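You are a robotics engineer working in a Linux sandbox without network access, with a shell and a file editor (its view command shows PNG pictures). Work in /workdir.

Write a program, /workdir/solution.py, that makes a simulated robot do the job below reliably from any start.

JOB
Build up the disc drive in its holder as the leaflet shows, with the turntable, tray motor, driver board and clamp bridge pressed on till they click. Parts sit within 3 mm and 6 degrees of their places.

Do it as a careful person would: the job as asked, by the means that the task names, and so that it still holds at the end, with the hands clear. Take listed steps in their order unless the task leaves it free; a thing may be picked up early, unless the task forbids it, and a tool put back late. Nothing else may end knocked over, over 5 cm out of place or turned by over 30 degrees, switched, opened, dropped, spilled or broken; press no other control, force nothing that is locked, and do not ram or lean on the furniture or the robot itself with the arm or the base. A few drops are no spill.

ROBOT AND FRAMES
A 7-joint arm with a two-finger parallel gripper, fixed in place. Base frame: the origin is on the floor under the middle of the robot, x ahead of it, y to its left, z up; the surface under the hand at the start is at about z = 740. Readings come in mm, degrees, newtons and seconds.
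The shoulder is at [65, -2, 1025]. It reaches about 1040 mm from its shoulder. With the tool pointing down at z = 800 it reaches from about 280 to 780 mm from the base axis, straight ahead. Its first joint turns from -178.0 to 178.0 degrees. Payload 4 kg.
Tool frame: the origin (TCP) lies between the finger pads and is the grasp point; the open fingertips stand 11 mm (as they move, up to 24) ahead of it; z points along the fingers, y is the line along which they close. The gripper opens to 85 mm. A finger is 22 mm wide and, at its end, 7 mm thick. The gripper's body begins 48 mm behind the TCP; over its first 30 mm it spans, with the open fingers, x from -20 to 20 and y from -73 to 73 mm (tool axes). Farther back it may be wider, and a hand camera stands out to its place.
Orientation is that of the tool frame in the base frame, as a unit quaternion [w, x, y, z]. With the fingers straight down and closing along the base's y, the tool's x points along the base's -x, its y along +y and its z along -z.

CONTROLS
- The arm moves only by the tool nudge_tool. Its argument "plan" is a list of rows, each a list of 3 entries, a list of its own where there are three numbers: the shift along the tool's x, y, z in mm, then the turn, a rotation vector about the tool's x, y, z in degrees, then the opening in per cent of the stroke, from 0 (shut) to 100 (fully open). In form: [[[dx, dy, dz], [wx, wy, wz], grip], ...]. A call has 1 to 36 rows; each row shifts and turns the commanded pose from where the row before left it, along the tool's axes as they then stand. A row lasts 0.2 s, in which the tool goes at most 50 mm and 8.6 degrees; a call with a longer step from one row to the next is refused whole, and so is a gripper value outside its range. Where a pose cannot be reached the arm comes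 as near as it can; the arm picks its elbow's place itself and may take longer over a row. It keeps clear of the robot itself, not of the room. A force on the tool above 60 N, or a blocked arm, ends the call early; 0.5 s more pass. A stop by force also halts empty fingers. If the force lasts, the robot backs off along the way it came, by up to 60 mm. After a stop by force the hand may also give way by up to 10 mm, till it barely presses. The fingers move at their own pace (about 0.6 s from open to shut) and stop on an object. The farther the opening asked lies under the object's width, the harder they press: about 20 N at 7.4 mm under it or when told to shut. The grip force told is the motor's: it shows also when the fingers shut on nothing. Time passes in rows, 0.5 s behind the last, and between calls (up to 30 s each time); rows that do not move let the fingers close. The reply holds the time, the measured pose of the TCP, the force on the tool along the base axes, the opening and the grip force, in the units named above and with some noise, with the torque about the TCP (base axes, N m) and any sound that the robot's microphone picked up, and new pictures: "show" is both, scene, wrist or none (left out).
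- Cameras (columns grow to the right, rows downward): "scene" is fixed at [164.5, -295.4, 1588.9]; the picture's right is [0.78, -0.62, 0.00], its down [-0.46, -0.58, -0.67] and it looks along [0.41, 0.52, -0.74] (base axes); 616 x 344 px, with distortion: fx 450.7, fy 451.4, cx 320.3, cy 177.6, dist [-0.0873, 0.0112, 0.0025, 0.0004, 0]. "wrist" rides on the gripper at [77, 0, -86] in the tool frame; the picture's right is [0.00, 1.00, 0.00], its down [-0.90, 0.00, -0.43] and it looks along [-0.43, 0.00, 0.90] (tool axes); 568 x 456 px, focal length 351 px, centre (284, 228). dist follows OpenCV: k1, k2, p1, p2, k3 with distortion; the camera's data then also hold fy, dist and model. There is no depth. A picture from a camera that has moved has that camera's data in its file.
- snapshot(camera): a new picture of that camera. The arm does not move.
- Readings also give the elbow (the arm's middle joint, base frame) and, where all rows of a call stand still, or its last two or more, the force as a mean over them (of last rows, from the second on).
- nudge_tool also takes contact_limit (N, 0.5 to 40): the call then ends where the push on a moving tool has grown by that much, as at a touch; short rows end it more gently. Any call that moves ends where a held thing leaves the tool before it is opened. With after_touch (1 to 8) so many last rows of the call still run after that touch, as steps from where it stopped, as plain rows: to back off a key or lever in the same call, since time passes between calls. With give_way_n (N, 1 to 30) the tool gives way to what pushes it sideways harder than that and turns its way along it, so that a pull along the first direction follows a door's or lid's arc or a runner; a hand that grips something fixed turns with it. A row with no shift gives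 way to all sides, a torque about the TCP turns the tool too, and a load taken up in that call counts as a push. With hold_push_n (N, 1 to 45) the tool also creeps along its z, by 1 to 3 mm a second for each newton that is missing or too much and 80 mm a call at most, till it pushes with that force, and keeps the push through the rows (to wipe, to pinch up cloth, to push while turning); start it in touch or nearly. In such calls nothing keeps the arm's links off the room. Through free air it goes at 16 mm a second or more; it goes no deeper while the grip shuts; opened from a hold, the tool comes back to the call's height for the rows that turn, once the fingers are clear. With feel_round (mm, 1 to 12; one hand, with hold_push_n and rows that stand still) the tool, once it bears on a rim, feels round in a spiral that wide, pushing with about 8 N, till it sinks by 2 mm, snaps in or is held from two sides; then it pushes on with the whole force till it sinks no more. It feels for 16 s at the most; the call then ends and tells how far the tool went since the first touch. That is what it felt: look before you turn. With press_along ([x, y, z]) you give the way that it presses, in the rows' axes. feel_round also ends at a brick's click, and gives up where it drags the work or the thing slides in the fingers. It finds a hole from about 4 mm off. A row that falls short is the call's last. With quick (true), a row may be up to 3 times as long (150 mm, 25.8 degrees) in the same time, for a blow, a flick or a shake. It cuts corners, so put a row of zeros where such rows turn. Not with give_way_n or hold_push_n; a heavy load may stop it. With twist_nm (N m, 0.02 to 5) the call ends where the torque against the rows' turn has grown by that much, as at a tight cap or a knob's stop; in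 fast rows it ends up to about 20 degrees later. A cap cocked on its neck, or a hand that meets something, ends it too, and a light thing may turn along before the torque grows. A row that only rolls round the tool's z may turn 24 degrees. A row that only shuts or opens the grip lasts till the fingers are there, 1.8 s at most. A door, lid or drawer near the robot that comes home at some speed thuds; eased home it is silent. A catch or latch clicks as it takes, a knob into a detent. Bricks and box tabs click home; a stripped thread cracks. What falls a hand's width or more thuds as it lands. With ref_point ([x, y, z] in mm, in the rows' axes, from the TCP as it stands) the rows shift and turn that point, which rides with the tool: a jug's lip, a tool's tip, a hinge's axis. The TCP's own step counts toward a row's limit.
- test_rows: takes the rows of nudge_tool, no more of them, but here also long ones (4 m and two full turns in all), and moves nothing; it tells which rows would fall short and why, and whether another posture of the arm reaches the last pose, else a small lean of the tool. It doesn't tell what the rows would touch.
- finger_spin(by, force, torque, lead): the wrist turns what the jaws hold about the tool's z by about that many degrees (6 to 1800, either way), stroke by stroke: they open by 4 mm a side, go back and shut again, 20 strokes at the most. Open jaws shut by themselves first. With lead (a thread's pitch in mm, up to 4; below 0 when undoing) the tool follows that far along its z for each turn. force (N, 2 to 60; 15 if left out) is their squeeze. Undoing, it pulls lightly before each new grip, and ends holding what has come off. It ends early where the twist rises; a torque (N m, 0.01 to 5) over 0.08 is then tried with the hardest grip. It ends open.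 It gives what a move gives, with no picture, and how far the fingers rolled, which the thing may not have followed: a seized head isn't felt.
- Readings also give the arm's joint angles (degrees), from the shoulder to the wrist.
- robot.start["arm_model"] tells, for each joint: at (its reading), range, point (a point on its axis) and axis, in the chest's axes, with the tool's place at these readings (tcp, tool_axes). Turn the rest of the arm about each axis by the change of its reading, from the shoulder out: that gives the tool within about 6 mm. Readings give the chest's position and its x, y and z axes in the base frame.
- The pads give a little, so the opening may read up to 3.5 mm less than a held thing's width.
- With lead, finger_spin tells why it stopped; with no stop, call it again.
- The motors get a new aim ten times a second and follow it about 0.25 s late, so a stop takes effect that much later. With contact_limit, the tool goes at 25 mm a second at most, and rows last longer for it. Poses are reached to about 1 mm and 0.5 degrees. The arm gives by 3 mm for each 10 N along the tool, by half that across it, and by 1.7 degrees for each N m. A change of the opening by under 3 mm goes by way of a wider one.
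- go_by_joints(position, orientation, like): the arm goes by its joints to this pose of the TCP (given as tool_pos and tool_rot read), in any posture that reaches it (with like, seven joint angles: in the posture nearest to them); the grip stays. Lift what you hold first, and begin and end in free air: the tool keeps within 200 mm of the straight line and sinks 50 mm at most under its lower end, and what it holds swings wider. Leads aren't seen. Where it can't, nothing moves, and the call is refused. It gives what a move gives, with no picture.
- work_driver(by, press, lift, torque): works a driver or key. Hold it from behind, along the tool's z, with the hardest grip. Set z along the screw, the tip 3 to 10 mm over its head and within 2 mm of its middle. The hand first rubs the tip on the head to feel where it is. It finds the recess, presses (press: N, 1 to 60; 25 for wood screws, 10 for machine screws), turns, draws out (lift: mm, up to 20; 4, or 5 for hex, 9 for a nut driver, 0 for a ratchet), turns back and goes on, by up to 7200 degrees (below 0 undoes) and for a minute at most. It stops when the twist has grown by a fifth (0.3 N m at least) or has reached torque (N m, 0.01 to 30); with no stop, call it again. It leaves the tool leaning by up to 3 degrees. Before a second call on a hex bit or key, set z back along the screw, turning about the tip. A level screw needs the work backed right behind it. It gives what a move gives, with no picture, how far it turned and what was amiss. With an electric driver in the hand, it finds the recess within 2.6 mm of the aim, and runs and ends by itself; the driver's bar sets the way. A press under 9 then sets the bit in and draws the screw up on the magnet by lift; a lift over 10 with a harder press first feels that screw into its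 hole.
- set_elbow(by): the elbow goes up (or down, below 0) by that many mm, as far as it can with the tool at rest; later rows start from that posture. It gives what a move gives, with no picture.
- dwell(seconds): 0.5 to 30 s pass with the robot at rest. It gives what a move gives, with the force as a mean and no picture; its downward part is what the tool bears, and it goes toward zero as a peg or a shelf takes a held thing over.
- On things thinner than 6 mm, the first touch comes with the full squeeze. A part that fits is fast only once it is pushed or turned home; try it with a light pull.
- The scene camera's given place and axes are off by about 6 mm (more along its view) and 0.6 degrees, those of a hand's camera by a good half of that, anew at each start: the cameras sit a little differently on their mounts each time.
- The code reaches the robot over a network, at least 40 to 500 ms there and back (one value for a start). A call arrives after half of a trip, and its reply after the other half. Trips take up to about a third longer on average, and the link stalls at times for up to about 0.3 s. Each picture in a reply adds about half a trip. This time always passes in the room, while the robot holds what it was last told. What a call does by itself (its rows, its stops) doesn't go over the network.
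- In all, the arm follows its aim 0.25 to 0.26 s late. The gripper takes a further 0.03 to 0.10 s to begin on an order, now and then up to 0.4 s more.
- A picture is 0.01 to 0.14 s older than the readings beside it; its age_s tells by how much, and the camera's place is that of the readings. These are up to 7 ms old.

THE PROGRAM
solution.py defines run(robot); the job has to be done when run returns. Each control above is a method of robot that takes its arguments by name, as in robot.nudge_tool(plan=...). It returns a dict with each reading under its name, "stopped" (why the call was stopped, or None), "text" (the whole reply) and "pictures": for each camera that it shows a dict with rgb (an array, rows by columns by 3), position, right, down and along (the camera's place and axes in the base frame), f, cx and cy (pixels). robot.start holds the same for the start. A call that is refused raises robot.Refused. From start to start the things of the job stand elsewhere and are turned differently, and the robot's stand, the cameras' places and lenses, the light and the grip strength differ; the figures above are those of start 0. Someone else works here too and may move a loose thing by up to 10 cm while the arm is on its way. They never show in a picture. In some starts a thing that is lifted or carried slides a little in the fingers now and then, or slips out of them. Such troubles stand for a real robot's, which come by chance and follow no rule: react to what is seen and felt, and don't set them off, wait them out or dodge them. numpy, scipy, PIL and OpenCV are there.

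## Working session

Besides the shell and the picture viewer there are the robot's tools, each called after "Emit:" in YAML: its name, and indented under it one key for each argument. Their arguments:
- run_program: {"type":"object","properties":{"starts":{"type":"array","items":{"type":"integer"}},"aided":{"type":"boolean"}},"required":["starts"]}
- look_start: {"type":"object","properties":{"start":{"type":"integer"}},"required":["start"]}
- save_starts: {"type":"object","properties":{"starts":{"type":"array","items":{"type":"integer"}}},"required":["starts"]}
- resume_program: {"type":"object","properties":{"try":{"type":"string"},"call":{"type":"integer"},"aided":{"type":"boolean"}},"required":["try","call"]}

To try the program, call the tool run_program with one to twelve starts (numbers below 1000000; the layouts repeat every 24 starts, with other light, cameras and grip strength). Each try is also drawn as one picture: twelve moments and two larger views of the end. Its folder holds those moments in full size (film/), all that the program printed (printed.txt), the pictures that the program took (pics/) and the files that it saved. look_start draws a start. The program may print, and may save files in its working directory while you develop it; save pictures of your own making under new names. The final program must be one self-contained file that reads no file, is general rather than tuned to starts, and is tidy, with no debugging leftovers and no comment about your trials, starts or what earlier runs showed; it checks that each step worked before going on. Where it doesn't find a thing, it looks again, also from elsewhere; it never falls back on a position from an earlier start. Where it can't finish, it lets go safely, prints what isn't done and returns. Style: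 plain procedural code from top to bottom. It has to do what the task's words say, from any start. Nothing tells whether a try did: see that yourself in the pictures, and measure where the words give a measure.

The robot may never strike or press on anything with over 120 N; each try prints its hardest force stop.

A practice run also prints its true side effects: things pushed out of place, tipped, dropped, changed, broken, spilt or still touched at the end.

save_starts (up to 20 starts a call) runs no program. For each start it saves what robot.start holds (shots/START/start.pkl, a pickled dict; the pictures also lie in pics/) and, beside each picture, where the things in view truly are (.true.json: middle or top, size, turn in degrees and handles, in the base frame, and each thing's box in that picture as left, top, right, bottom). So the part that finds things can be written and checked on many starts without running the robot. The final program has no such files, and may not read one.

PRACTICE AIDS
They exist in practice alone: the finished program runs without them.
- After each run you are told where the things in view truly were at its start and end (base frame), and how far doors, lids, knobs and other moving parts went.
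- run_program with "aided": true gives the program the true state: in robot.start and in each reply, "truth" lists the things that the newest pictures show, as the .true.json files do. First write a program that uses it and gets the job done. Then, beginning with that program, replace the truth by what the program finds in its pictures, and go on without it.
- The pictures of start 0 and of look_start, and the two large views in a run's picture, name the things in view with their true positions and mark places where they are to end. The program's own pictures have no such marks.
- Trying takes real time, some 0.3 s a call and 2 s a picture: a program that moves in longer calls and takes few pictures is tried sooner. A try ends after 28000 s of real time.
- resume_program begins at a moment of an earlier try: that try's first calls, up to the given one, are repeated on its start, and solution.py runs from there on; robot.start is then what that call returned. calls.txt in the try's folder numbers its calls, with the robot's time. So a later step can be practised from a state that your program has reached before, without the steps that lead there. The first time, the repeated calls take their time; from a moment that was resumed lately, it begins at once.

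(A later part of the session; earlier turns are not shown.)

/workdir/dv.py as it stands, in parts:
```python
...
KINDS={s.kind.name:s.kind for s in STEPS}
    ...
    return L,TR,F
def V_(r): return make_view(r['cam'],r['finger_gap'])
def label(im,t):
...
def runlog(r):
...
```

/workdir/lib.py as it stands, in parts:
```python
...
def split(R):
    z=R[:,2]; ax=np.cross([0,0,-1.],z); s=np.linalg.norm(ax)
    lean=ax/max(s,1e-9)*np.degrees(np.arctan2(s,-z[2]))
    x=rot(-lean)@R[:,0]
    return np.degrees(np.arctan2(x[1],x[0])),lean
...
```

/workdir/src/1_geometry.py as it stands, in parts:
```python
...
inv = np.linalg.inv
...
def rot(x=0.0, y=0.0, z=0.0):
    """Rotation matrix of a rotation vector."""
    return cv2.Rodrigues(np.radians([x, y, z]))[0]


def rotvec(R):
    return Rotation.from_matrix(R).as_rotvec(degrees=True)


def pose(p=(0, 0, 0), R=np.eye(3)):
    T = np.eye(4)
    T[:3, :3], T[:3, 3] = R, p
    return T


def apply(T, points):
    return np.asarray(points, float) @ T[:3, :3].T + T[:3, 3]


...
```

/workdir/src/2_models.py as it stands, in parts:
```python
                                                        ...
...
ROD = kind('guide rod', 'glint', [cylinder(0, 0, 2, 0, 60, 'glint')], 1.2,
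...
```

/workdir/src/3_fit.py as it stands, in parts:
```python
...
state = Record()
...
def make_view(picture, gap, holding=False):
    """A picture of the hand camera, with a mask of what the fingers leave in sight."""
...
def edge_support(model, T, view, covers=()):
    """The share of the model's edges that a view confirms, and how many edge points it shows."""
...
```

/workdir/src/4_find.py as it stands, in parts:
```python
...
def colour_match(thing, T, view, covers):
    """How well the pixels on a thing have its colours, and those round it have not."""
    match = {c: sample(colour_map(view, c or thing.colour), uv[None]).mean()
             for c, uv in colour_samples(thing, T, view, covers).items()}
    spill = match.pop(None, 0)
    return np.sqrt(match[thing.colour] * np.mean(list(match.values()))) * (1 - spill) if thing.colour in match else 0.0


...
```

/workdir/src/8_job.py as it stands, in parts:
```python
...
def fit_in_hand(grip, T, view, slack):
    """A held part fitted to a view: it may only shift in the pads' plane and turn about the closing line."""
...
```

```bash
cd /workdir; export OMP_NUM_THREADS=1 OPENBLAS_NUM_THREADS=1; cat > t18.py <<'E'
from dv import *
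import dv
def score(K,T,v,w):
    s=edge_support(K.model,T,v)[0]
    return s, (colour_match(K,T,v,()) if s else 0)
rows=[]
for r in sys.argv[1:]:
    L=runlog(r)
    for e in L:
        if e['tag']!='hand' or e['kind']=='guide rod' or (r=='018_start1' and e['call']>103): continue
        K=KINDS[e['kind']]; v=make_view(e['cam'],e['finger_gap'],True); state.tool=e['tool']
        h=min(K.holds,key=lambda h:abs(h.width-e['finger_gap'])); g=Record(kind=K,roll=0,at=apply(e['grip'],h.at),width=h.width)
        pad=state.tool@pose(g.at); s0,T=fit_in_hand(g,state.tool@e['grip'],v,0.1); c0=colour_match(K,T,v,())
        alts=[]
        for x,z,t in product((-6,-3,0,3,6),(-3,0,3),(-10,0,10)):
            s,A=fit_in_hand(g,pad@pose((x,0,z),rot(y=t))@inv(pad)@T,v,0.5)
            d=inv(pad)@A@inv(T)@pad
            alts.append((s,colour_match(K,A,v,()) if s else 0,*d[[0,2],3],rotvec(d[:3,:3])[1]))
        alts=np.array(alts); far=alts[(abs(alts[:,2])>1.5)|(abs(alts[:,3])>2)|(abs(alts[:,4])>6)]
        b=far[far[:,0].argmax()]; b2=far[(far[:,0]*far[:,1]).argmax()]
        print('%s %-6s null %.2f %.2f | edge %s | both %s'%(r[-2:],K.name.split()[-1][:6],s0,c0,b.round(2),b2.round(2)))
E
python t18.py 018_start0 018_start1 | tr -s ' '
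```

```text
t0 damper null 0.69 0.60 | edge [ 0.73 0.6 -0.12 -0.04 -8.49] | both [ 0.73 0.6 -0.12 -0.04 -8.49]
t0 damper null 0.68 0.52 | edge [ 0.68 0.52 -0.11 -0.11 -8.36] | both [ 0.68 0.52 -0.11 -0.11 -8.36]
t0 damper null 0.66 0.57 | edge [ 0.7 0.59 -0.3 -0.11 -9.22] | both [ 0.7 0.59 -0.3 -0.11 -9.22]
t0 damper null 0.66 0.59 | edge [ 0.71 0.6 -0.06 -0.17 -8.41] | both [ 0.71 0.6 -0.06 -0.17 -8.41]
t0 damper null 0.70 0.47 | edge [ 0.7 0.48 -0.24 -0.14 -8.09] | both [ 0.7 0.48 -0.24 -0.14 -8.09]
t0 damper null 0.72 0.57 | edge [ 0.65 0.59 -0.08 -0.18 -7.85] | both [ 0.65 0.59 -0.08 -0.18 -7.85]
t0 damper null 0.70 0.22 | edge [ 0.74 0.23 -0.17 -0.29 -8.19] | both [ 0.74 0.23 -0.17 -0.29 -8.19]
t0 damper null 0.70 0.09 | edge [ 0.63 0.08 0.14 -0.24 -8.8 ] | both [ 0.63 0.08 0.14 -0.24 -8.8 ]
t0 deck null 0.76 0.78 | edge [ 0.55 0.74 -1.2 0.98 8.22] | both [ 0.55 0.74 -1.2 0.98 8.22]
t0 deck null 0.71 0.87 | edge [ 0.56 0.84 -1.01 0.77 7.99] | both [ 0.55 0.87 -1.82 2.69 9.34]
t0 sled null 0.65 0.78 | edge [ 0.75 0.81 -2.71 2.88 1.35] | both [ 0.75 0.81 -2.71 2.88 1.35]
t0 sled null 0.56 0.42 | edge [ 0.69 0.43 2.53 -3.16 6.71] | both [ 0.69 0.43 2.53 -3.16 6.71]
t0 sled null 0.51 0.72 | edge [ 0.6 0.77 -2.93 3.32 1.76] | both [ 0.6 0.77 -2.93 3.32 1.76]
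t0 turnta null 0.61 0.65 | edge [ 0.63 0.64 1.98 -2.65 1.44] | both [ 0.63 0.64 1.98 -2.65 1.44]
t0 turnta null 0.58 0.26 | edge [ 0.6 0.26 2.11 -2.75 1.08] | both [ 0.6 0.26 2.11 -2.75 1.08]
t0 gear null 0.56 0.19 | edge [ 0.47 0.14 0.18 -0.1 8.94] | both [ 0.47 0.2 -2.22 2.87 -0.69]
t0 gear null 0.57 0.13 | edge [ 0.48 0.11 2.5 -3.33 0.42] | both [ 0.47 0.14 -2.05 2.7 -1.83]
t0 motor null 0.56 0.23 | edge [ 0.51 0.24 -2.33 3.11 -6.27] | both [ 0.51 0.24 -2.33 3.11 -6.27]
t0 motor null 0.61 0.26 | edge [ 0.66 0.28 -2.25 2.9 2.53] | both [ 0.66 0.28 -2.25 2.9 2.53]
t0 motor null 0.62 0.38 | edge [ 0.61 0.39 -2.72 3.07 2.19] | both [ 0.61 0.39 -2.72 3.07 2.19]
t0 gear null 0.61 0.54 | edge [ 0.61 0.54 -2.37 2.92 -1.29] | both [ 0.61 0.54 -2.37 2.92 -1.29]
t0 gear null 0.61 0.93 | edge [ 0.53 0.93 -2.32 2.93 -1.66] | both [ 0.53 0.93 -2.32 2.93 -1.66]
t0 board null 0.71 0.83 | edge [ 0.75 0.84 -2.17 2.77 1.01] | both [ 0.75 0.84 -2.17 2.77 1.01]
t0 board null 0.60 0.48 | edge [ 0.8 0.45 -1.87 2.84 3.32] | both [ 0.8 0.45 -1.87 2.84 3.32]
t0 bridge null 0.58 0.87 | edge [ 0.72 0.86 -0.65 1.86 -6.05] | both [ 0.72 0.86 -0.65 1.86 -6.05]
t0 bridge null 0.58 0.44 | edge [ 0.66 0.42 -0.59 2.01 -6.58] | both [ 0.54 0.6 2.98 0.86 -1.95]
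t0 clampe null 0.59 0.30 | edge [ 0.56 0.3 2.18 -2.54 1.88] | both [ 0.56 0.3 2.18 -2.54 1.88]
t0 clampe null 0.71 0.17 | edge [ 0.66 0.16 1.84 -2.21 1.96] | both [ 0.66 0.16 1.84 -2.21 1.96]
t1 damper null 0.65 0.39 | edge [ 0.64 0.38 -2.5 3.01 -0.12] | both [ 0.64 0.38 -2.5 3.01 -0.12]
t1 damper null 0.58 0.27 | edge [ 0.59 0.21 -2.97 2.87 -9.06] | both [ 0.55 0.27 -2.92 3.22 10.3 ]
t1 damper null 0.59 0.15 | edge [ 0.65 0.16 -2.45 3.09 -0.27] | both [ 0.65 0.16 -2.45 3.09 -0.27]
t1 damper null 0.60 0.21 | edge [ 0.64 0.2 -2.91 3.14 -2.11] | both [ 0.64 0.2 -2.91 3.14 -2.11]
t1 damper null 0.60 0.27 | edge [ 0.58 0.26 -0.12 0. -9.46] | both [ 0.58 0.26 -0.12 0. -9.46]
t1 damper null 0.64 0.63 | edge [ 0.67 0.63 -2.46 3.04 -1.11] | both [ 0.67 0.63 -2.46 3.04 -1.11]
t1 damper null 0.51 0.12 | edge [ 0.7 0.11 -2.24 3.36 -10. ] | both [ 0.7 0.11 -2.24 3.36 -10. ]
```

```bash
cd /workdir; ls; ls src; wc -l src/*; cat mk.sh
```

```text
dbg.py
dev.py
dv.py
ed.py
eng.py
lib.py
m_big.py
m_big2.py
m_frame.py
m_parts.py
mk.sh
old
only.txt
pics
resume.txt
runs
shots
sm.sh
solution.py
src
start0
t1.py
t10.py
t11.py
t12.py
t13.py
t14.py
t15.py
t16.py
t17.py
t18.py
t2.py
t3.py
t4.py
t5.py
t6.py
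t7.py
t8.py
t9.py
tl.py
v
x1.py
1_geometry.py
2_models.py
3_fit.py
4_find.py
5_motion.py
6_grip.py
7_look.py
8_job.py
  176 src/1_geometry.py
  151 src/2_models.py
  191 src/3_fit.py
  388 src/4_find.py
  155 src/5_motion.py
  186 src/6_grip.py
  132 src/7_look.py
  237 src/8_job.py
 1616 total
#!/bin/bash
# with arguments: development build; without: the final program
if [ $# -gt 0 ]; then cat src/[0-9]*.py "$@" > solution.py
else cat src/[0-9]*.py | grep -v -E '^ *(say|keep)\(' | python -c "import sys; print(sys.stdin.read().rstrip())" > solution.py; fi
```

```bash
cd /workdir; cat src/1_geometry.py src/2_models.py
```

```text
"""Builds up the disc drive in its holder, in the order of the leaflet.

Every part is described by a few boxes and cylinders. These models are fitted to the edges in the
hand camera's pictures: to find the parts, to see how one sits in the fingers, and to check it in
its seat. Lengths are in mm, angles in degrees, poses are 4 x 4 matrices in the base frame.
"""
import re
from functools import lru_cache
from itertools import product
from types import SimpleNamespace as Record

import cv2
import numpy as np
from scipy.spatial.transform import Rotation

inv = np.linalg.inv
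norm = np.linalg.norm


# ---------------------------------------------------------------- geometry

def rot(x=0.0, y=0.0, z=0.0):
    """Rotation matrix of a rotation vector."""
    return cv2.Rodrigues(np.radians([x, y, z]))[0]


def rotvec(R):
    return Rotation.from_matrix(R).as_rotvec(degrees=True)


def pose(p=(0, 0, 0), R=np.eye(3)):
    T = np.eye(4)
    T[:3, :3], T[:3, 3] = R, p
    return T


def apply(T, points):
    return np.asarray(points, float) @ T[:3, :3].T + T[:3, 3]


def shifted(T, by):
    return pose(by) @ T


def unit(v):
    return v / np.maximum(norm(v, axis=-1, keepdims=True), 1e-9)


def wrap(angle):
    return (angle + 180) % 360 - 180


def heading(v):
    return np.degrees(np.arctan2(v[1], v[0]))


def angle_between(a, b):
    return np.degrees(np.arccos(np.clip(unit(a) @ unit(b), -1, 1)))


def turn_onto(a, b):
    """The smallest rotation vector that takes direction a to direction b."""
    return unit(np.cross(a, b)) * angle_between(a, b)


def is_near(A, B, distance, angle):
    """Whether two poses lie within a distance and an angle of each other."""
    return norm(A[:3, 3] - B[:3, 3]) < distance and np.sum(A[:3, :3] * B[:3, :3]) > 1 + 2 * np.cos(np.radians(angle))


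UP = np.array([0.0, 0.0, 1.0])
DOWNWARD = rot(x=180)


# ---------------------------------------------------------------- models of boxes and cylinders

def box(x, y, size_x, size_y, z0, z1, colour=None):
    return Record(form='box', low=np.array([x - size_x / 2, y - size_y / 2, z0]),
                  high=np.array([x + size_x / 2, y + size_y / 2, z1]), colour=colour)


def cylinder(x, y, radius, z0, z1, colour=None, top_radius=None):
    bounds = box(x, y, *[2 * (top_radius or radius)] * 2, z0, z1)
    return Record(form='cylinder', x=x, y=y, z0=z0, z1=z1, r0=radius, r1=top_radius or radius, colour=colour,
                  low=bounds.low, high=bounds.high)


def disc(x, y, radius, z, colour=None):
    """A round hole or mark in a level face."""
    return cylinder(x, y, radius, z - 0.02, z + 0.02, colour)


def patch(x, y, size_x, size_y, z, colour=None):
    """A square hole or mark in a level face."""
    return box(x, y, size_x, size_y, z - 0.02, z + 0.02, colour)


def make_model(shapes, step):
    """Points along the shapes' edges, `step` apart, and the shapes as arrays for ray casting."""
    points, tangents, flanks = [], [], []
    boxes = [s for s in shapes if s.form == 'box']
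    cylinders = [s for s in shapes if s.form == 'cylinder']
    for s in boxes:
        size = s.high - s.low
        for axis in np.flatnonzero(size > 0.1):
            n = max(1, round(size[axis] / step))
            along = np.outer((np.arange(n) + 0.5) / n, np.eye(3)[axis])
            for corner in np.ndindex(2, 2, 2):
                if corner[axis] == 0 and (corner[2] or size[2] > 0.1):
                    points.append(s.low + (along + corner) * size)
                    tangents.append(np.tile(np.eye(3)[axis], (n, 1)))
    for s in cylinders:
        height = s.z1 - s.z0
        for z, r in [(s.z1, s.r1), (s.z0, s.r0)][:2 if height > 0.1 else 1]:
            a = np.linspace(0, 2 * np.pi, max(8, round(2 * np.pi * r / step)), endpoint=False)
            points.append(np.c_[s.x + r * np.cos(a), s.y + r * np.sin(a), z + 0 * a])
            tangents.append(np.c_[-np.sin(a), np.cos(a), 0 * a])
        n = round(height / step)
        for t in (np.arange(n) + 0.5) / max(n, 1):
            flanks.append((s.x, s.y, s.z0 + t * height, s.r0 + t * (s.r1 - s.r0), (s.r1 - s.r0) / height))
    points = np.vstack(points)
    low, high = points.min(0), points.max(0)
    lows, highs = np.float32([(s.low, s.high) for s in boxes + cylinders]).transpose(1, 2, 0)[..., None]
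    return Record(points=points, tangents=np.vstack(tangents), flanks=np.reshape(flanks, (-1, 5)),
                  lows=lows, highs=highs, round=slice(len(boxes), None),
                  colours=[s.colour for s in boxes + cylinders], middle=(low + high) / 2,
                  corners=low + np.array(list(np.ndindex(2, 2, 2))) * (high - low))


def cast(model, origins, directions, shrink=0.0):
    """For each ray and shape: how far along the ray the shape begins (inf if it is missed)."""
    o = np.float32(origins).reshape(-1, 3).T
    d = np.float32(np.where(abs(directions) < 1e-7, 1e-7, directions)).reshape(-1, 3).T
    low, high = model.lows + np.float32(shrink), model.highs - np.float32(shrink)
    enter, leave = np.float32(0), np.where((low < high).all(0), np.float32(np.inf), np.float32(-1))
    for axis in range(3):
        a, b = (low[axis] - o[axis]) / d[axis], (high[axis] - o[axis]) / d[axis]
        enter, leave = np.maximum(enter, np.minimum(a, b)), np.minimum(leave, np.maximum(a, b))
    low, high = low[:, model.round], high[:, model.round]
    x, y = (low[:2] + high[:2]) / 2 - o[:2, None]
    square = d[0] ** 2 + d[1] ** 2
    nearest = (x * d[0] + y * d[1]) / square
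    half = np.sqrt(np.maximum((high[0] - low[0]) ** 2 / 4 - (x * d[1] - y * d[0]) ** 2 / square, 0) / square)
    enter[model.round] = np.maximum(enter[model.round], nearest - half)
    leave[model.round] = np.minimum(leave[model.round], nearest + half)
    return np.where(enter < leave, enter, np.inf).T


def may_hide(thing, points, eye):
    """Whether a thing's bounding box comes between some of the points and an eye."""
    back, corners = inv(thing.T), thing.kind.model.corners
    points, eye = apply(back, points), apply(back, eye)
    a, b = (corners[[0, -1], None] - points) / (eye - points + 1e-9)
    return (np.maximum(np.minimum(a, b).max(1), 0) < np.maximum(a, b).min(1)).any()


def blocked(model, points, eye, shrink=0.12):
    """Which points the model hides from an eye (all in the model's frame)."""
    return (cast(model, points, eye - points, shrink) < 1).any(1)


def outline(model, eye):
    """The model's edge points and tangents, with its cylinders' contours as seen from an eye."""
    centre, radius, slope = model.flanks[:, :3], model.flanks[:, 3:4], model.flanks[:, 4:]
    to_eye = eye - centre
    cosine = (radius + slope * to_eye[:, 2:])[:, 0] / np.maximum(np.hypot(to_eye[:, 0], to_eye[:, 1]), 1e-6)
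    real = abs(cosine) < 0.97
    points, tangents = [model.points], [model.tangents]
    for side in (1, -1):
        a = np.arctan2(to_eye[:, 1], to_eye[:, 0]) + side * np.arccos(np.clip(cosine, -1, 1))
        outward = np.c_[np.cos(a), np.sin(a), 0 * a]
        points.append((centre + outward * radius)[real])
        tangents.append((outward * slope + UP)[real])
    return np.vstack(points), np.vstack(tangents)


# ---------------------------------------------------------------- the things of the job
# Each thing's z points up and its y away from the drive's gear end, as it sits in the drive.

SIDES = (-1, 1)


def pin(x, y, radius, z0, z1):
    return [cylinder(x, y, radius, z0, z1 - 2), cylinder(x, y, radius, z1 - 2, z1, top_radius=radius / 2)]


def frame_shapes():
    """The drive frame in its holder; z = 0 is the frame's floor."""
    shapes = [box(0, 0, 163, 185, -8, -2.9, 'metal'), box(0, 0, 124, 168, -2.9, 0, 'black'),
              box(-47, -58, 7.2, 41.5, 0, 8.1, 'white'), disc(-19.25, -58, 13.2, 2.3)]
    shapes += pin(3, -58, 1.9, 0, 21.1) + pin(30, -58, 2.35, 0, 14.1)
    for a in SIDES:
        shapes += [box(a * 60.6, 0, 2.8, 168, 0, 9, 'black'), box(0, a * 82.6, 124, 2.8, 0, 9, 'black'),
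                   box(a * 54, -4, 9.7, 13.9, 0, 38.9, 'black'),
                   box(a * 66.6, 0, 5.6, 24, -2.9, 6.1, 'white'), box(0, a * 88.6, 16, 5.6, -2.9, 6.1, 'white')]
        shapes += pin(a * 54, -4, 2.4, 38.9, 46.9) + pin(a * 38, -20, 2.4, 0, 20.1) + pin(a * 38, 68, 2.4, 0, 20.1)
        for b in SIDES:
            shapes += [box(a * 66.6, b * 77.9, 5.6, 27, -2.9, 6.1, 'white'), disc(a * 75.9, b * 54.4, 4, -2.2),
                       box(a * 54.4, b * 88.6, 16, 5.6, -2.9, 6.1, 'white')]
    return shapes


def deck_shapes():
    shapes = [box(0, 0, 92.2, 104.1, 0, 2, 'metal'), patch(0, 20, 21.8, 41.8, 2),
              cylinder(0, -28, 13, 2, 11, 'olive'), cylinder(0, -28, 1.9, 11, 18)]
    for a in SIDES:
        shapes += [disc(a * 38, b * 44, 3, 2) for b in SIDES]
        shapes += [box(a * 17, y, 9.9, 7.6, 2, 10.8, 'black') for y in (-8, 48)]
    return shapes


def bridge_shapes():
    shapes = [box(0, 0, 122.3, 34.1, 0, 3, 'metal'), disc(0, 0, 8.5, 3)]
    for a in SIDES:
        shapes += [disc(a * 54, 0, 2.7, 3), patch(a * 32, 0, 17.9, 9.8, 3), box(0, a * 16.3, 92, 1.5, 3, 8.7, 'metal')]
    return shapes


def damper_shapes(colour):
    return [cylinder(0, 0, 7.3, 0, 4.5, colour), cylinder(0, 0, 7.3, 6.4, 10.9, colour),
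            disc(0, 0, 2.65, 10.9), disc(0, 0, 2.65, 0)]


def kind(name, colour, shapes, step, holds=(), turns=(0,), reversible=False, lying=np.eye(3)):
    """A kind of thing and the colour that marks it. turns: turns about its z that leave it the same;
    reversible: either end may be up; lying: how it usually rests."""
    return Record(name=name, colour=colour, model=make_model(shapes, step), step=step, holds=holds, turns=turns,
                  reversible=reversible, lying=lying)


def hold(at, width, depths, angles, pitch=0):
    """A way to grip: the point between the pads, the width there, how far the fingertips go past that
    point, the headings of the tool's x in the thing's frame, and the tool's pitch to the thing's z."""
    return Record(at=np.array(at, float), width=width, depths=depths, angles=angles, pitch=pitch)


ROUND = tuple(range(0, 360, 10))
ALONG_X, ALONG_Y = (90, 270), (0, 180)

FRAME = kind('drive frame', 'black', frame_shapes(), 3.0)
GREY_BOARD = kind('grey parts board', 'grey', [box(0, 0, 188, 238, -8, 0, 'grey'), cylinder(0, -35, 1.7, 0, 13.5)]
                  + [box(55 + a * 2.6, 85, 2.5, 43, 0, 10.6) for a in SIDES]
                  + [box(x, y, 5.7, 12, 0, 10) for x in (-68.3, -22.3) for y in (68.3, 102.3)], 3.0)
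DARK_BOARD = kind('dark parts board', 'black', [box(0, 0, 149, 239, -8, 0, 'black')]
                  + [box(a * 44, 64, 7.8, 37.5, 0, 9.8) for a in SIDES]
                  + [box(a * 26, -50, 7.8, 90, 0, 9.8) for a in SIDES], 4.0)

LEAFLET = kind('leaflet', 'white', [box(0, 154, 430, 310, -2, 0, 'white')], 6.0, lying=rot(x=59))

DAMPER_HOLDS = [hold((0, 0, 5.45), 14.6, (4, 2.5, 1, -0.5), ROUND)]
ORANGE_DAMPER = kind('orange damper', 'orange', damper_shapes('orange'), 1.0, DAMPER_HOLDS, ROUND, True)
BLUE_DAMPER = kind('blue damper', 'blue', damper_shapes('blue'), 1.0, DAMPER_HOLDS, ROUND, True)
DECK = kind('motor deck', 'olive', deck_shapes(), 2.0, [hold((0, -28, 6.5), 26, (3.3, 2.3, 0.5), ALONG_Y),
                                                        hold((0, -8, 6.5), 43.9, (3.3, 2.3, 0.5), ALONG_X)])
ROD = kind('guide rod', 'glint', [cylinder(0, 0, 2, 0, 60, 'glint')], 1.2,
           [hold((0, 0, z), 4, (1.3, 0.5), ROUND, 90) for z in (30, 20, 5)], ROUND, True, rot(x=-90))
SLED = kind('laser sled', 'orange', [box(0, 0, 29.4, 21.5, 0, 5.9, 'metal'), box(0, 0, 45.8, 21.6, 5.9, 11.6, 'metal'),
                           box(0, -2.5, 17.4, 13.4, 11.6, 14.9, 'black'), patch(0, 8, 40.3, 5.8, 11.6, 'orange'),
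                           disc(0, -3.5, 3, 14.9, 'blue')], 1.3,
            [hold((0, 0, 8.7), 21.6, (5, 3), ALONG_Y), hold((0, 0, 8.7), 45.8, (5, 3), ALONG_X)])
TURNTABLE = kind('turntable', 'black', [cylinder(0, 0, 14.6, 0, 7.6, 'black'), disc(0, 0, 11.5, 7.6, 'black'),
                               cylinder(0, 0, 7.5, 7.6, 11.7, 'grey', 5.5)], 1.3,
                 [hold((0, 0, 3.8), 29.2, (2.6, 1.4), ROUND)], ROUND)
LARGE_GEAR = kind('large gear', 'white', [cylinder(0, 0, 20, 0, 7, 'white'), cylinder(0, 0, 6.8, 7, 11.8, 'white'),
                                 disc(0, 0, 2.75, 11.8), disc(0, 0, 2.75, 0)], 1.3,
                  [hold((0, 0, 9.4), 13.6, (1.6,), ROUND), hold((0, 0, 3.5), 38, (2.3, 1.2), ROUND)], ROUND)
TRAY_MOTOR = kind('tray motor', 'olive', [cylinder(0, 0, 11.9, 0, 11, 'olive'), cylinder(0, 0, 4.85, 13.3, 19.1, 'yellow')],
                  1.1, [hold((0, 0, 5.5), 23.8, (2, 0.5), ROUND)], ROUND)
DOUBLE_GEAR = kind('double gear', 'yellow', [cylinder(0, 0, 6.9, 0, 13, 'yellow'), cylinder(0, 0, 18, 13, 19.1, 'yellow'),
                                   disc(0, 0, 2.1, 19.1), disc(0, 0, 2.1, 0)], 1.3,
                   [hold((0, 0, 16), 34, (4, 2.5), ROUND)], ROUND)
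DRIVER_BOARD = kind('driver board', 'green', [box(0, 0, 1.6, 36.2, 0, 28, 'green'), box(2.9, 10, 4.2, 12, 20.5, 27.3, 'white'),
                                     box(1.9, -7, 2.2, 12, 10.5, 22, 'black')], 1.2,
                    [hold((0, 0, 21), 36, (6, 3), ALONG_Y)])
BRIDGE = kind('clamp bridge', 'metal', bridge_shapes(), 2.0, [hold((0, 0, 4.3), 34, (5.5, 3.2), ALONG_Y)], (0, 180))
CLAMPER = kind('disc clamper', 'white', [cylinder(0, 0, 7.3, 0, 5, 'white'), cylinder(0, 0, 13, 5, 18.1, 'white'),
                                cylinder(0, 0, 13, 18.1, 19.1, 'white', 12), disc(0, 0, 8, 19.1, 'metal')], 1.2,
               [hold((0, 0, 12), 26, (5, 3), ROUND)], ROUND)


def step(thing, seat, entry, clicks=False):
    """A step of the leaflet: the seat in the frame, and how far over the seat the part first engages."""
    return Record(kind=thing, seat=seat, entry=entry, clicks=clicks)


STEPS = [step(BLUE_DAMPER, pose((-38, 68, 0)), 20), step(BLUE_DAMPER, pose((38, 68, 0)), 20),
         step(ORANGE_DAMPER, pose((-38, -20, 0)), 20), step(ORANGE_DAMPER, pose((38, -20, 0)), 20),
         step(DECK, pose((0, 24, 11)), 9),
         step(ROD, pose((-17, 14, 19), rot(x=-90)), 5), step(ROD, pose((17, 14, 19), rot(x=-90)), 5),
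         step(SLED, pose((0, 44, 15.3)), 6),
         step(TURNTABLE, pose((0, -4, 23)), 6, True),
         step(LARGE_GEAR, pose((30, -58, 0)), 14), step(TRAY_MOTOR, pose((-19.25, -58, 0)), 2.5, True),
         step(DOUBLE_GEAR, pose((3, -58, 0)), 21),
         step(DRIVER_BOARD, pose((-47, -58, 0)), 8, True),
         step(BRIDGE, pose((0, -4, 39)), 8, True),
         step(CLAMPER, pose((0, -4, 37)), 5)]


# ---------------------------------------------------------------- the hand

STROKE = 85.0
PAD_WIDTH, PAD_THICKNESS = 22.0, 6.7
CAMERA_IN_TOOL = pose((76.8, 0, -86), rot(y=-25.5) @ rot(z=90))


def fingertip(gap):
    """How far the fingertips stand ahead of the TCP at this opening."""
    return float(np.interp(gap, [0, 12, 25, 38, 51, 68, 85], [24.1, 24.2, 23.9, 22.8, 20.8, 16.6, 11]))


def finger_shapes(gap, inner_gap=None):
    """Pads and links at an opening; with inner_gap, the pads sweep on to that one."""
    inner_gap = gap if inner_gap is None else inner_gap
    tip, outer = fingertip(gap), gap / 2 + PAD_THICKNESS
    shapes = []
    for a in SIDES:
        shapes += [box(0, a * (outer + inner_gap / 2) / 2, PAD_WIDTH, outer - inner_gap / 2, tip - 37.5, fingertip(inner_gap)),
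                   box(0, a * (outer + 3.5), 16, 7, tip - 37.5, tip - 10),
                   box(0, a * (gap / 2 + 13), 36, 25, tip - 70, tip - 35),
                   box(0, a * (gap / 4 + 36), 26, 28, -70, tip - 46)]
    return shapes


BODY_SHAPES = [box(0, 0, 40, 146, -78, -48), box(12, 0, 126, 100, -200, -78), box(77, 0, 48, 48, -125, -68),
               box(0, 0, 100, 100, -360, -200)]
```

```bash
cd /workdir; cat src/3_fit.py; cat src/5_motion.py
```

```text
# ---------------------------------------------------------------- fitting models to pictures

state = Record()


def camera_pose(view):
    return shifted(view.given, -state.offset) @ state.mount


def pixels(view, points):
    """Where points given in the camera's frame appear."""
    return view.centre + view.focal * points[..., :2] / np.maximum(points[..., 2:], 1)


def project(view, points):
    return pixels(view, apply(inv(camera_pose(view)), points))


def rays(view, uv):
    """Directions in the base frame of the rays through pixels."""
    flat = (np.asarray(uv, float) - view.centre) / view.focal
    return np.concatenate([flat, np.ones_like(flat[..., :1])], -1) @ camera_pose(view)[:3, :3].T


def on_level(view, uv, z):
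    """The points at height z that pixels show."""
    eye, d = camera_pose(view)[:3, 3], rays(view, uv)
    return eye + d * (z - eye[2]) / np.minimum(d[..., 2:], -0.05)


def sample(image, uv, border=cv2.BORDER_REPLICATE):
    uv = uv.astype(np.float32)
    return cv2.remap(image, uv[..., 0], uv[..., 1], cv2.INTER_LINEAR, borderMode=border)


def is_clear(view, uv):
    """Which pixels lie inside the picture and are not covered by the hand."""
    height, width = view.clear.shape
    ij = np.clip(np.round(uv), 0, [width - 1, height - 1]).astype(int)
    return view.clear[ij[..., 1], ij[..., 0]] > 0


def without(mask, view, part, margin):
    """A copy of a mask with a part's outline, and `margin` pixels round it, taken out."""
    hull = cv2.convexHull(np.round(project(view, apply(part.T, part.kind.model.points)).clip(-999, 999)).astype(np.int32))
    return cv2.polylines(cv2.fillConvexPoly(mask.copy(), hull, 0), [hull], True, 0, 2 * margin)


def edge_field(image):
    """For each pixel a complex number: how clear its edge is (0 to 1), at twice the angle of its normal."""
    slope = (cv2.Sobel(image, -1, 1, 0) + 1j * cv2.Sobel(image, -1, 0, 1)) / 8
    field = (slope ** 2).sum(2) / (image.mean(2) + 10)
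    return field / (abs(field) + 0.5)


def make_view(picture, gap, holding=False):
    """A picture of the hand camera, with a mask of what the fingers leave in sight."""
    u, _, vt = np.linalg.svd(np.array([picture['right'], picture['down'], picture['along']]).T)
    view = Record(given=pose(picture['position'], u @ vt), focal=picture['f'], shades=None, maps={},
                  centre=np.array([picture['cx'], picture['cy']]) - 0.5,
                  image=cv2.GaussianBlur(picture['rgb'].astype(np.float32), (0, 0), 0.6))
    view.clear = np.pad(np.ones(np.subtract(view.image.shape[:2], 6), np.uint8), 3)
    to_camera = inv(CAMERA_IN_TOOL @ state.mount)
    for s in finger_shapes(gap + 1.0 * holding):
        corners = s.low + np.array(list(np.ndindex(2, 2, 2))) * (s.high - s.low)
        if holding and s.high[2] > fingertip(gap) - 1:
            corners[:, 0] = s.high[0]
        hull = cv2.convexHull(np.round(pixels(view, apply(to_camera, corners))).astype(np.int32))
        cv2.fillConvexPoly(view.clear, hull, 0)
        cv2.polylines(view.clear, [hull], True, 0, 1 if holding else state.hand_margin)
    view.edges = (edge_field(view.image) * view.clear).astype(np.complex64)
    return view


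def visible_edges(model, T, view, covers=()):
    """The edge points that a view shows: in the camera's frame, as pixels, and their normals in the picture."""
    camera = camera_pose(view)
    M = inv(camera) @ T
    eye = inv(M)[:3, 3]
    points, tangents = outline(model, eye)
    seen = apply(M, points)
    uv = pixels(view, seen)
    along = pixels(view, seen + 0.1 * tangents @ M[:3, :3].T) - uv
    i = np.flatnonzero(is_clear(view, uv) & (seen[:, 2] > 20) & (norm(along, axis=1) * seen[:, 2] > 0.03 * view.focal))
    i = i[~blocked(model, points[i], eye)]
    for thing in covers:
        if may_hide(thing, apply(T, points[::7]), camera[:3, 3]):
            back = inv(thing.T)
            i = i[~blocked(thing.kind.model, apply(back @ T, points[i]), apply(back, camera[:3, 3]), 0.4)]
    along = unit(along[i])
    return seen[i], uv[i], np.c_[-along[:, 1], along[:, 0]]


def find_edges(view, uv, normals, reach):
    """Looks along each normal for a strong, near edge: its distance in pixels and its weight (0 to 1)."""
    s = np.arange(-np.ceil(reach) - 1, np.ceil(reach) + 1.01, 0.5)
    line = uv[:, None] + s[:, None] * normals[:, None]
    across = np.c_[normals[:, 1], -normals[:, 0]][:, None]
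    profile = sum(sample(view.image, line + k * across) for k in (-1, 0, 1)) / 3
    slope = norm(profile[:, 2:] - profile[:, :-2], axis=2)
    contrast = slope / np.sqrt(profile[:, 1:-1].mean(2) + 10)
    weight = contrast ** 2 / (contrast ** 2 + 0.36)
    peak = (slope[:, 1:-1] >= slope[:, :-2]) & (slope[:, 1:-1] > slope[:, 2:])
    merit = peak * (weight * np.sqrt(np.minimum(contrast, 4)))[:, 1:-1] * np.exp(-(s[2:-2] / reach) ** 2)
    row, j = np.arange(len(uv)), merit.argmax(1)
    a, b, c = slope[row, j], slope[row, j + 1], slope[row, j + 2]
    found = peak[row, j]
    distance = s[j + 2] + 0.25 * (a - c) / np.minimum(a - 2 * b + c, -1e-6)
    return np.where(found, distance, reach), found * weight[row, j + 1]


def shifted_sums(image, uv, weights, reach):
    """Weighted sums of an image's pixels, for every common shift of up to `reach` pixels."""
    windows = np.lib.stride_tricks.sliding_window_view(image, (2 * reach + 1,) * 2)
    u, v = np.round(uv).astype(int).T - reach
    inside = (u >= 0) & (v >= 0) & (u < windows.shape[1]) & (v < windows.shape[0])
    return np.tensordot(weights[inside].astype(image.dtype), windows[v[inside], u[inside]], 1).real


def shift_scores(view, uv, normals, reach, most=150):
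    """How well edge points meet the picture's edges, on average, for every common shift."""
    some = slice(None, None, 1 + len(uv) // most)
    wanted = (normals[some, 0] - 1j * normals[some, 1]) ** 2
    return shifted_sums(view.edges, uv[some], wanted / (len(wanted) + 5), reach)


def common_shift(view, uv, normals, reach):
    """The shift and zoom that bring edge points best onto the picture's edges, as distances along the normals."""
    spread, zooms = uv - uv.mean(0), np.linspace(-0.05, 0.05, 11)
    scores = np.array([shift_scores(view, uv + z * spread, normals, reach, 400) for z in zooms])
    k, v, u = np.unravel_index(scores.argmax(), scores.shape)
    return (normals * (zooms[k] * spread + [u - reach, v - reach])).sum(1)


def fit(model, T, views, reaches, slack=(20, 20, 20, 40, 40, 40), axes=None, covers=(), calibrate=False):
    """Moves a model until its edges lie on those in the views; gives the new pose.

    reaches: how many pixels to search in each round. slack: how far the pose may be off, as shifts along
    and turns about the axes of the pose `axes`. With calibrate, the camera's mount is fitted as well.
    """
    axes = pose(apply(T, model.middle)) if axes is None else axes
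    stiffness = np.r_[1 / np.square(slack), [0.05] * 3 + [100] * 3 if calibrate else [1e12] * 6]
    moved = np.zeros(12)
    degree = np.pi / 180
    for reach in reaches:
        A, b = np.diag(stiffness), -stiffness * moved
        for view in views:
            seen, uv, normals = visible_edges(model, T, view, covers)
            if len(seen) < 6:
                continue
            if reach > 8:
                distance, weight = common_shift(view, uv, normals, reach), np.full(len(uv), 0.1)
            else:
                distance, weight = find_edges(view, uv, normals, reach)
                weight = weight / (1 + (distance / max(reach / 2.5, 0.6)) ** 2) ** 2
            pull = view.focal / seen[:, 2:] * np.c_[normals, -(normals * seen[:, :2]).sum(1) / seen[:, 2]]
            M = inv(axes) @ camera_pose(view)
            turned = pull @ M[:3, :3].T
            J = np.c_[turned, degree * np.cross(apply(M, seen), turned), -pull, -degree * np.cross(seen, pull)]
            A += J.T @ (J * weight[:, None])
            b += J.T @ (weight * distance)
        change = np.linalg.solve(A, b)
        moved += change
        T = axes @ pose(change[:3], rot(*change[3:6])) @ inv(axes) @ T
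        if calibrate:
            state.mount = state.mount @ pose(change[6:9], rot(*change[9:]))
    return T


def edge_support(model, T, view, covers=()):
    """The share of the model's edges that a view confirms, and how many edge points it shows."""
    _, uv, normals = visible_edges(model, T, view, covers)
    if len(uv) < 6:
        return 0.0, 0
    distance, weight = find_edges(view, uv, normals, 1.5)
    return float(np.mean(weight * np.exp(-0.5 * (distance / 0.8) ** 2))), len(uv)


def shapes_at(model, T, view, uv, covers=()):
    """The pixels that nothing else covers, and the model's shape that each of them shows (-1 for none)."""
    uv = uv[is_clear(view, uv)]
    eye, directions = camera_pose(view)[:3, 3], rays(view, uv)
    depth = cast(model, apply(inv(T), eye), directions @ T[:3, :3])
    nearest, shown = depth.min(1), np.full(len(uv), True)
    for thing in covers:
        if may_hide(thing, apply(T, model.points[::7]), eye):
            other = cast(thing.kind.model, apply(inv(thing.T), eye), directions @ thing.T[:3, :3], 0.4).min(1)
            shown &= (nearest <= other) | (nearest == np.inf)
    return uv[shown], np.where(nearest < np.inf, depth.argmin(1), -1)[shown]


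# ---------------------------------------------------------------- moving the arm

SHOULDER = np.array([65.0, 0.0, 1025.0])
UPPER_ARM, FOREARM, HAND, REACH = 421.0, 314.0, 310.0, 723.0
ROW_SHIFT, ROW_TURN, ROWS_PER_CALL = 48.0, 8.3, 36
TRAVEL_HEIGHT = 115.0


class Mishap(Exception):
    """Something did not go as planned; the step can be tried again."""


class Trouble(Exception):
    """A step cannot be done."""


def tool_turn(psi, pitch=0.0, roll=0.0):
    """The tool pointing down with its camera side at heading psi; pitch lifts the camera side."""
    return rot(z=psi) @ rot(y=-pitch) @ rot(x=roll) @ DOWNWARD


def split_turn(T):
    """A tool pose's heading, and its lean from straight down as a rotation vector."""
    lean = turn_onto(-UP, T[:3, 2])
    return heading(rot(*-lean) @ T[:3, 0]), lean


def wrist_of(T):
    return T[:3, 3] - HAND * T[:3, 2] - SHOULDER


def last_joint(T):
    """About the angle of the last joint at a tool pose."""
    return wrap(split_turn(T)[0] - heading(wrist_of(T)))


def reachable(T):
    """Whether the arm reaches a tool pose with its elbow up and room to spare in its joints."""
    wrist = wrist_of(T)
    far = norm(wrist)
    if not 275 < far < REACH + 1 or np.hypot(*wrist[:2]) < 130 or abs(last_joint(T)) > 150:
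        return False
    ahead = (far ** 2 + UPPER_ARM ** 2 - FOREARM ** 2) / (2 * far)
    elbow = unit(wrist) * ahead + unit(UP - wrist * wrist[2] / far ** 2) * np.sqrt(UPPER_ARM ** 2 - ahead ** 2)
    return angle_between(wrist - elbow, T[:3, 2]) < 108


def note(reading):
    w, x, y, z = reading['tool_rot']
    state.reading = reading
    state.sounds += re.findall('snap|pop', ' '.join(re.findall('^heard.*', reading['text'], re.M)))
    state.tool = pose(reading['tool_pos'], Rotation.from_quat([x, y, z, w]).as_matrix())


def poses_between(start, goal, shift):
    """Row by row from one pose to another, the way round that keeps the last joint within its range."""
    (psi, lean), (_, goal_lean) = split_turn(start), split_turn(goal)
    turn = last_joint(goal) - last_joint(start) + wrap(heading(wrist_of(goal)) - heading(wrist_of(start)))
    way = goal[:3, 3] - start[:3, 3]
    n = int(np.ceil(max(1, norm(way) / shift, 1.1 * np.hypot(turn, norm(goal_lean - lean)) / ROW_TURN)))
    return [pose(start[:3, 3] + t * way, rot(*lean + t * (goal_lean - lean)) @ tool_turn(psi + t * turn))
            for t in np.arange(1, n + 1) / n]


def move(*goals, gap=None, shift=ROW_SHIFT, rest=0, picture=False, **options):
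    """Takes the tool through poses in straight lines. Gives False if a touch or the arm's reach ends it early."""
    state.gap = state.gap if gap is None else float(np.clip(gap, 0, STROKE))
    poses = [state.tool]
    for goal in goals:
        if goal is goals[-1] or not is_near(poses[-1], goal, 0.1, 0.1):
            poses += poses_between(poses[-1], goal, shift)
    poses += [poses[-1]] * rest
    steps = [inv(a) @ b for a, b in zip(poses, poses[1:])]
    rows = [[s[:3, 3].tolist(), rotvec(s[:3, :3]).tolist(), 100 * state.gap / STROKE] for s in steps]
    for first in range(0, len(rows), ROWS_PER_CALL):
        if picture and first + ROWS_PER_CALL >= len(rows):
            options['show'] = 'wrist'
        note(state.robot.nudge_tool(plan=rows[first:first + ROWS_PER_CALL], **options))
        if state.reading['stopped'] or 'out of reach' in state.reading['text']:
            return False
    return True


def move_by_joints(goal):
    """Goes to a pose high over the table in the upright posture, whatever the posture before."""
    x, y, z, w = Rotation.from_matrix(goal[:3, :3]).as_quat()
    note(state.robot.go_by_joints(position=goal[:3, 3].tolist(), orientation=[w, x, y, z],
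                                  like=[heading(wrist_of(goal)), 10, 0, 100, 0, 50, last_joint(goal)]))


def raise_elbow():
    """Turning the tool swings the elbow aside; this sets it upright again."""
    if abs(state.reading['joint angles'][2]) > 20:
        note(state.robot.set_elbow(by=200))


def at_travel_height(T):
    """The pose over T at which the hand clears all things, drawn in as far as the arm's reach needs."""
    T = shifted(T, UP * max(state.table_z + TRAVEL_HEIGHT - T[2, 3], 0))
    wrist = wrist_of(T)
    return shifted(T, -unit(wrist * [1, 1, 0]) * max(norm(wrist[:2]) - np.sqrt(REACH ** 2 - wrist[2] ** 2), 0))


def travel(goal, **options):
    """Up to the travelling height, across, and down to a pose."""
    for _ in range(3):
        arrived = move(at_travel_height(state.tool), at_travel_height(goal), goal, **options)
        if arrived or state.reading['stopped']:
            break
        raise_elbow()
    if not arrived:
        raise Mishap('the arm was stopped on its way')


def settle(goal):
    """Corrects the pose until the reading is close to it."""
    for share in (0.9, 0.6, 0.5):
        if not is_near(state.tool, goal, 0.45, 0.5):
            error = inv(state.tool) @ goal
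            move(state.tool @ pose(share * error[:3, 3], rot(*share * rotvec(error[:3, :3]))), rest=1)


def press(force, seconds, **options):
    """Presses straight down with a force."""
    move(rest=round(5 * seconds), hold_push_n=force, press_along=(-state.tool[2, :3]).tolist(), **options)


def take_view(holding=False):
    """The hand camera's picture from the last move. Its given place is set against the tool's reading."""
    picture = state.reading['pictures']['wrist']
    state.offsets.append(picture['position'] - apply(state.tool, CAMERA_IN_TOOL[:3, 3]))
    state.offset = np.mean(state.offsets, 0)
    return make_view(picture, state.reading['finger_gap'], holding)


def view_from(T):
    travel(T, gap=STROKE, rest=1, picture=True)
    return take_view()


def camera_at(target, height, psi, pitch, aside=(0, 0)):
    """The tool pose that has the camera `height` over a point and looking at it, but moved aside."""
    camera = pose(R=tool_turn(psi, pitch) @ CAMERA_IN_TOOL[:3, :3])
    sight = camera[:3, :3] @ [0, -0.2, 1]
    camera[:3, 3] = target + sight * height / sight[2] + rot(z=psi)[:, :2] @ aside
    return camera @ inv(CAMERA_IN_TOOL)


def camera_over(target, height, aside=(0, 0)):
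    """Likewise, from as straight above as the arm allows."""
    poses = [camera_at(target, height, heading(target - SHOULDER), pitch, aside)
             for pitch in (25, 15, 33, 5, 41, -5, -15, 49)]
    return next(filter(reachable, poses), None)
```

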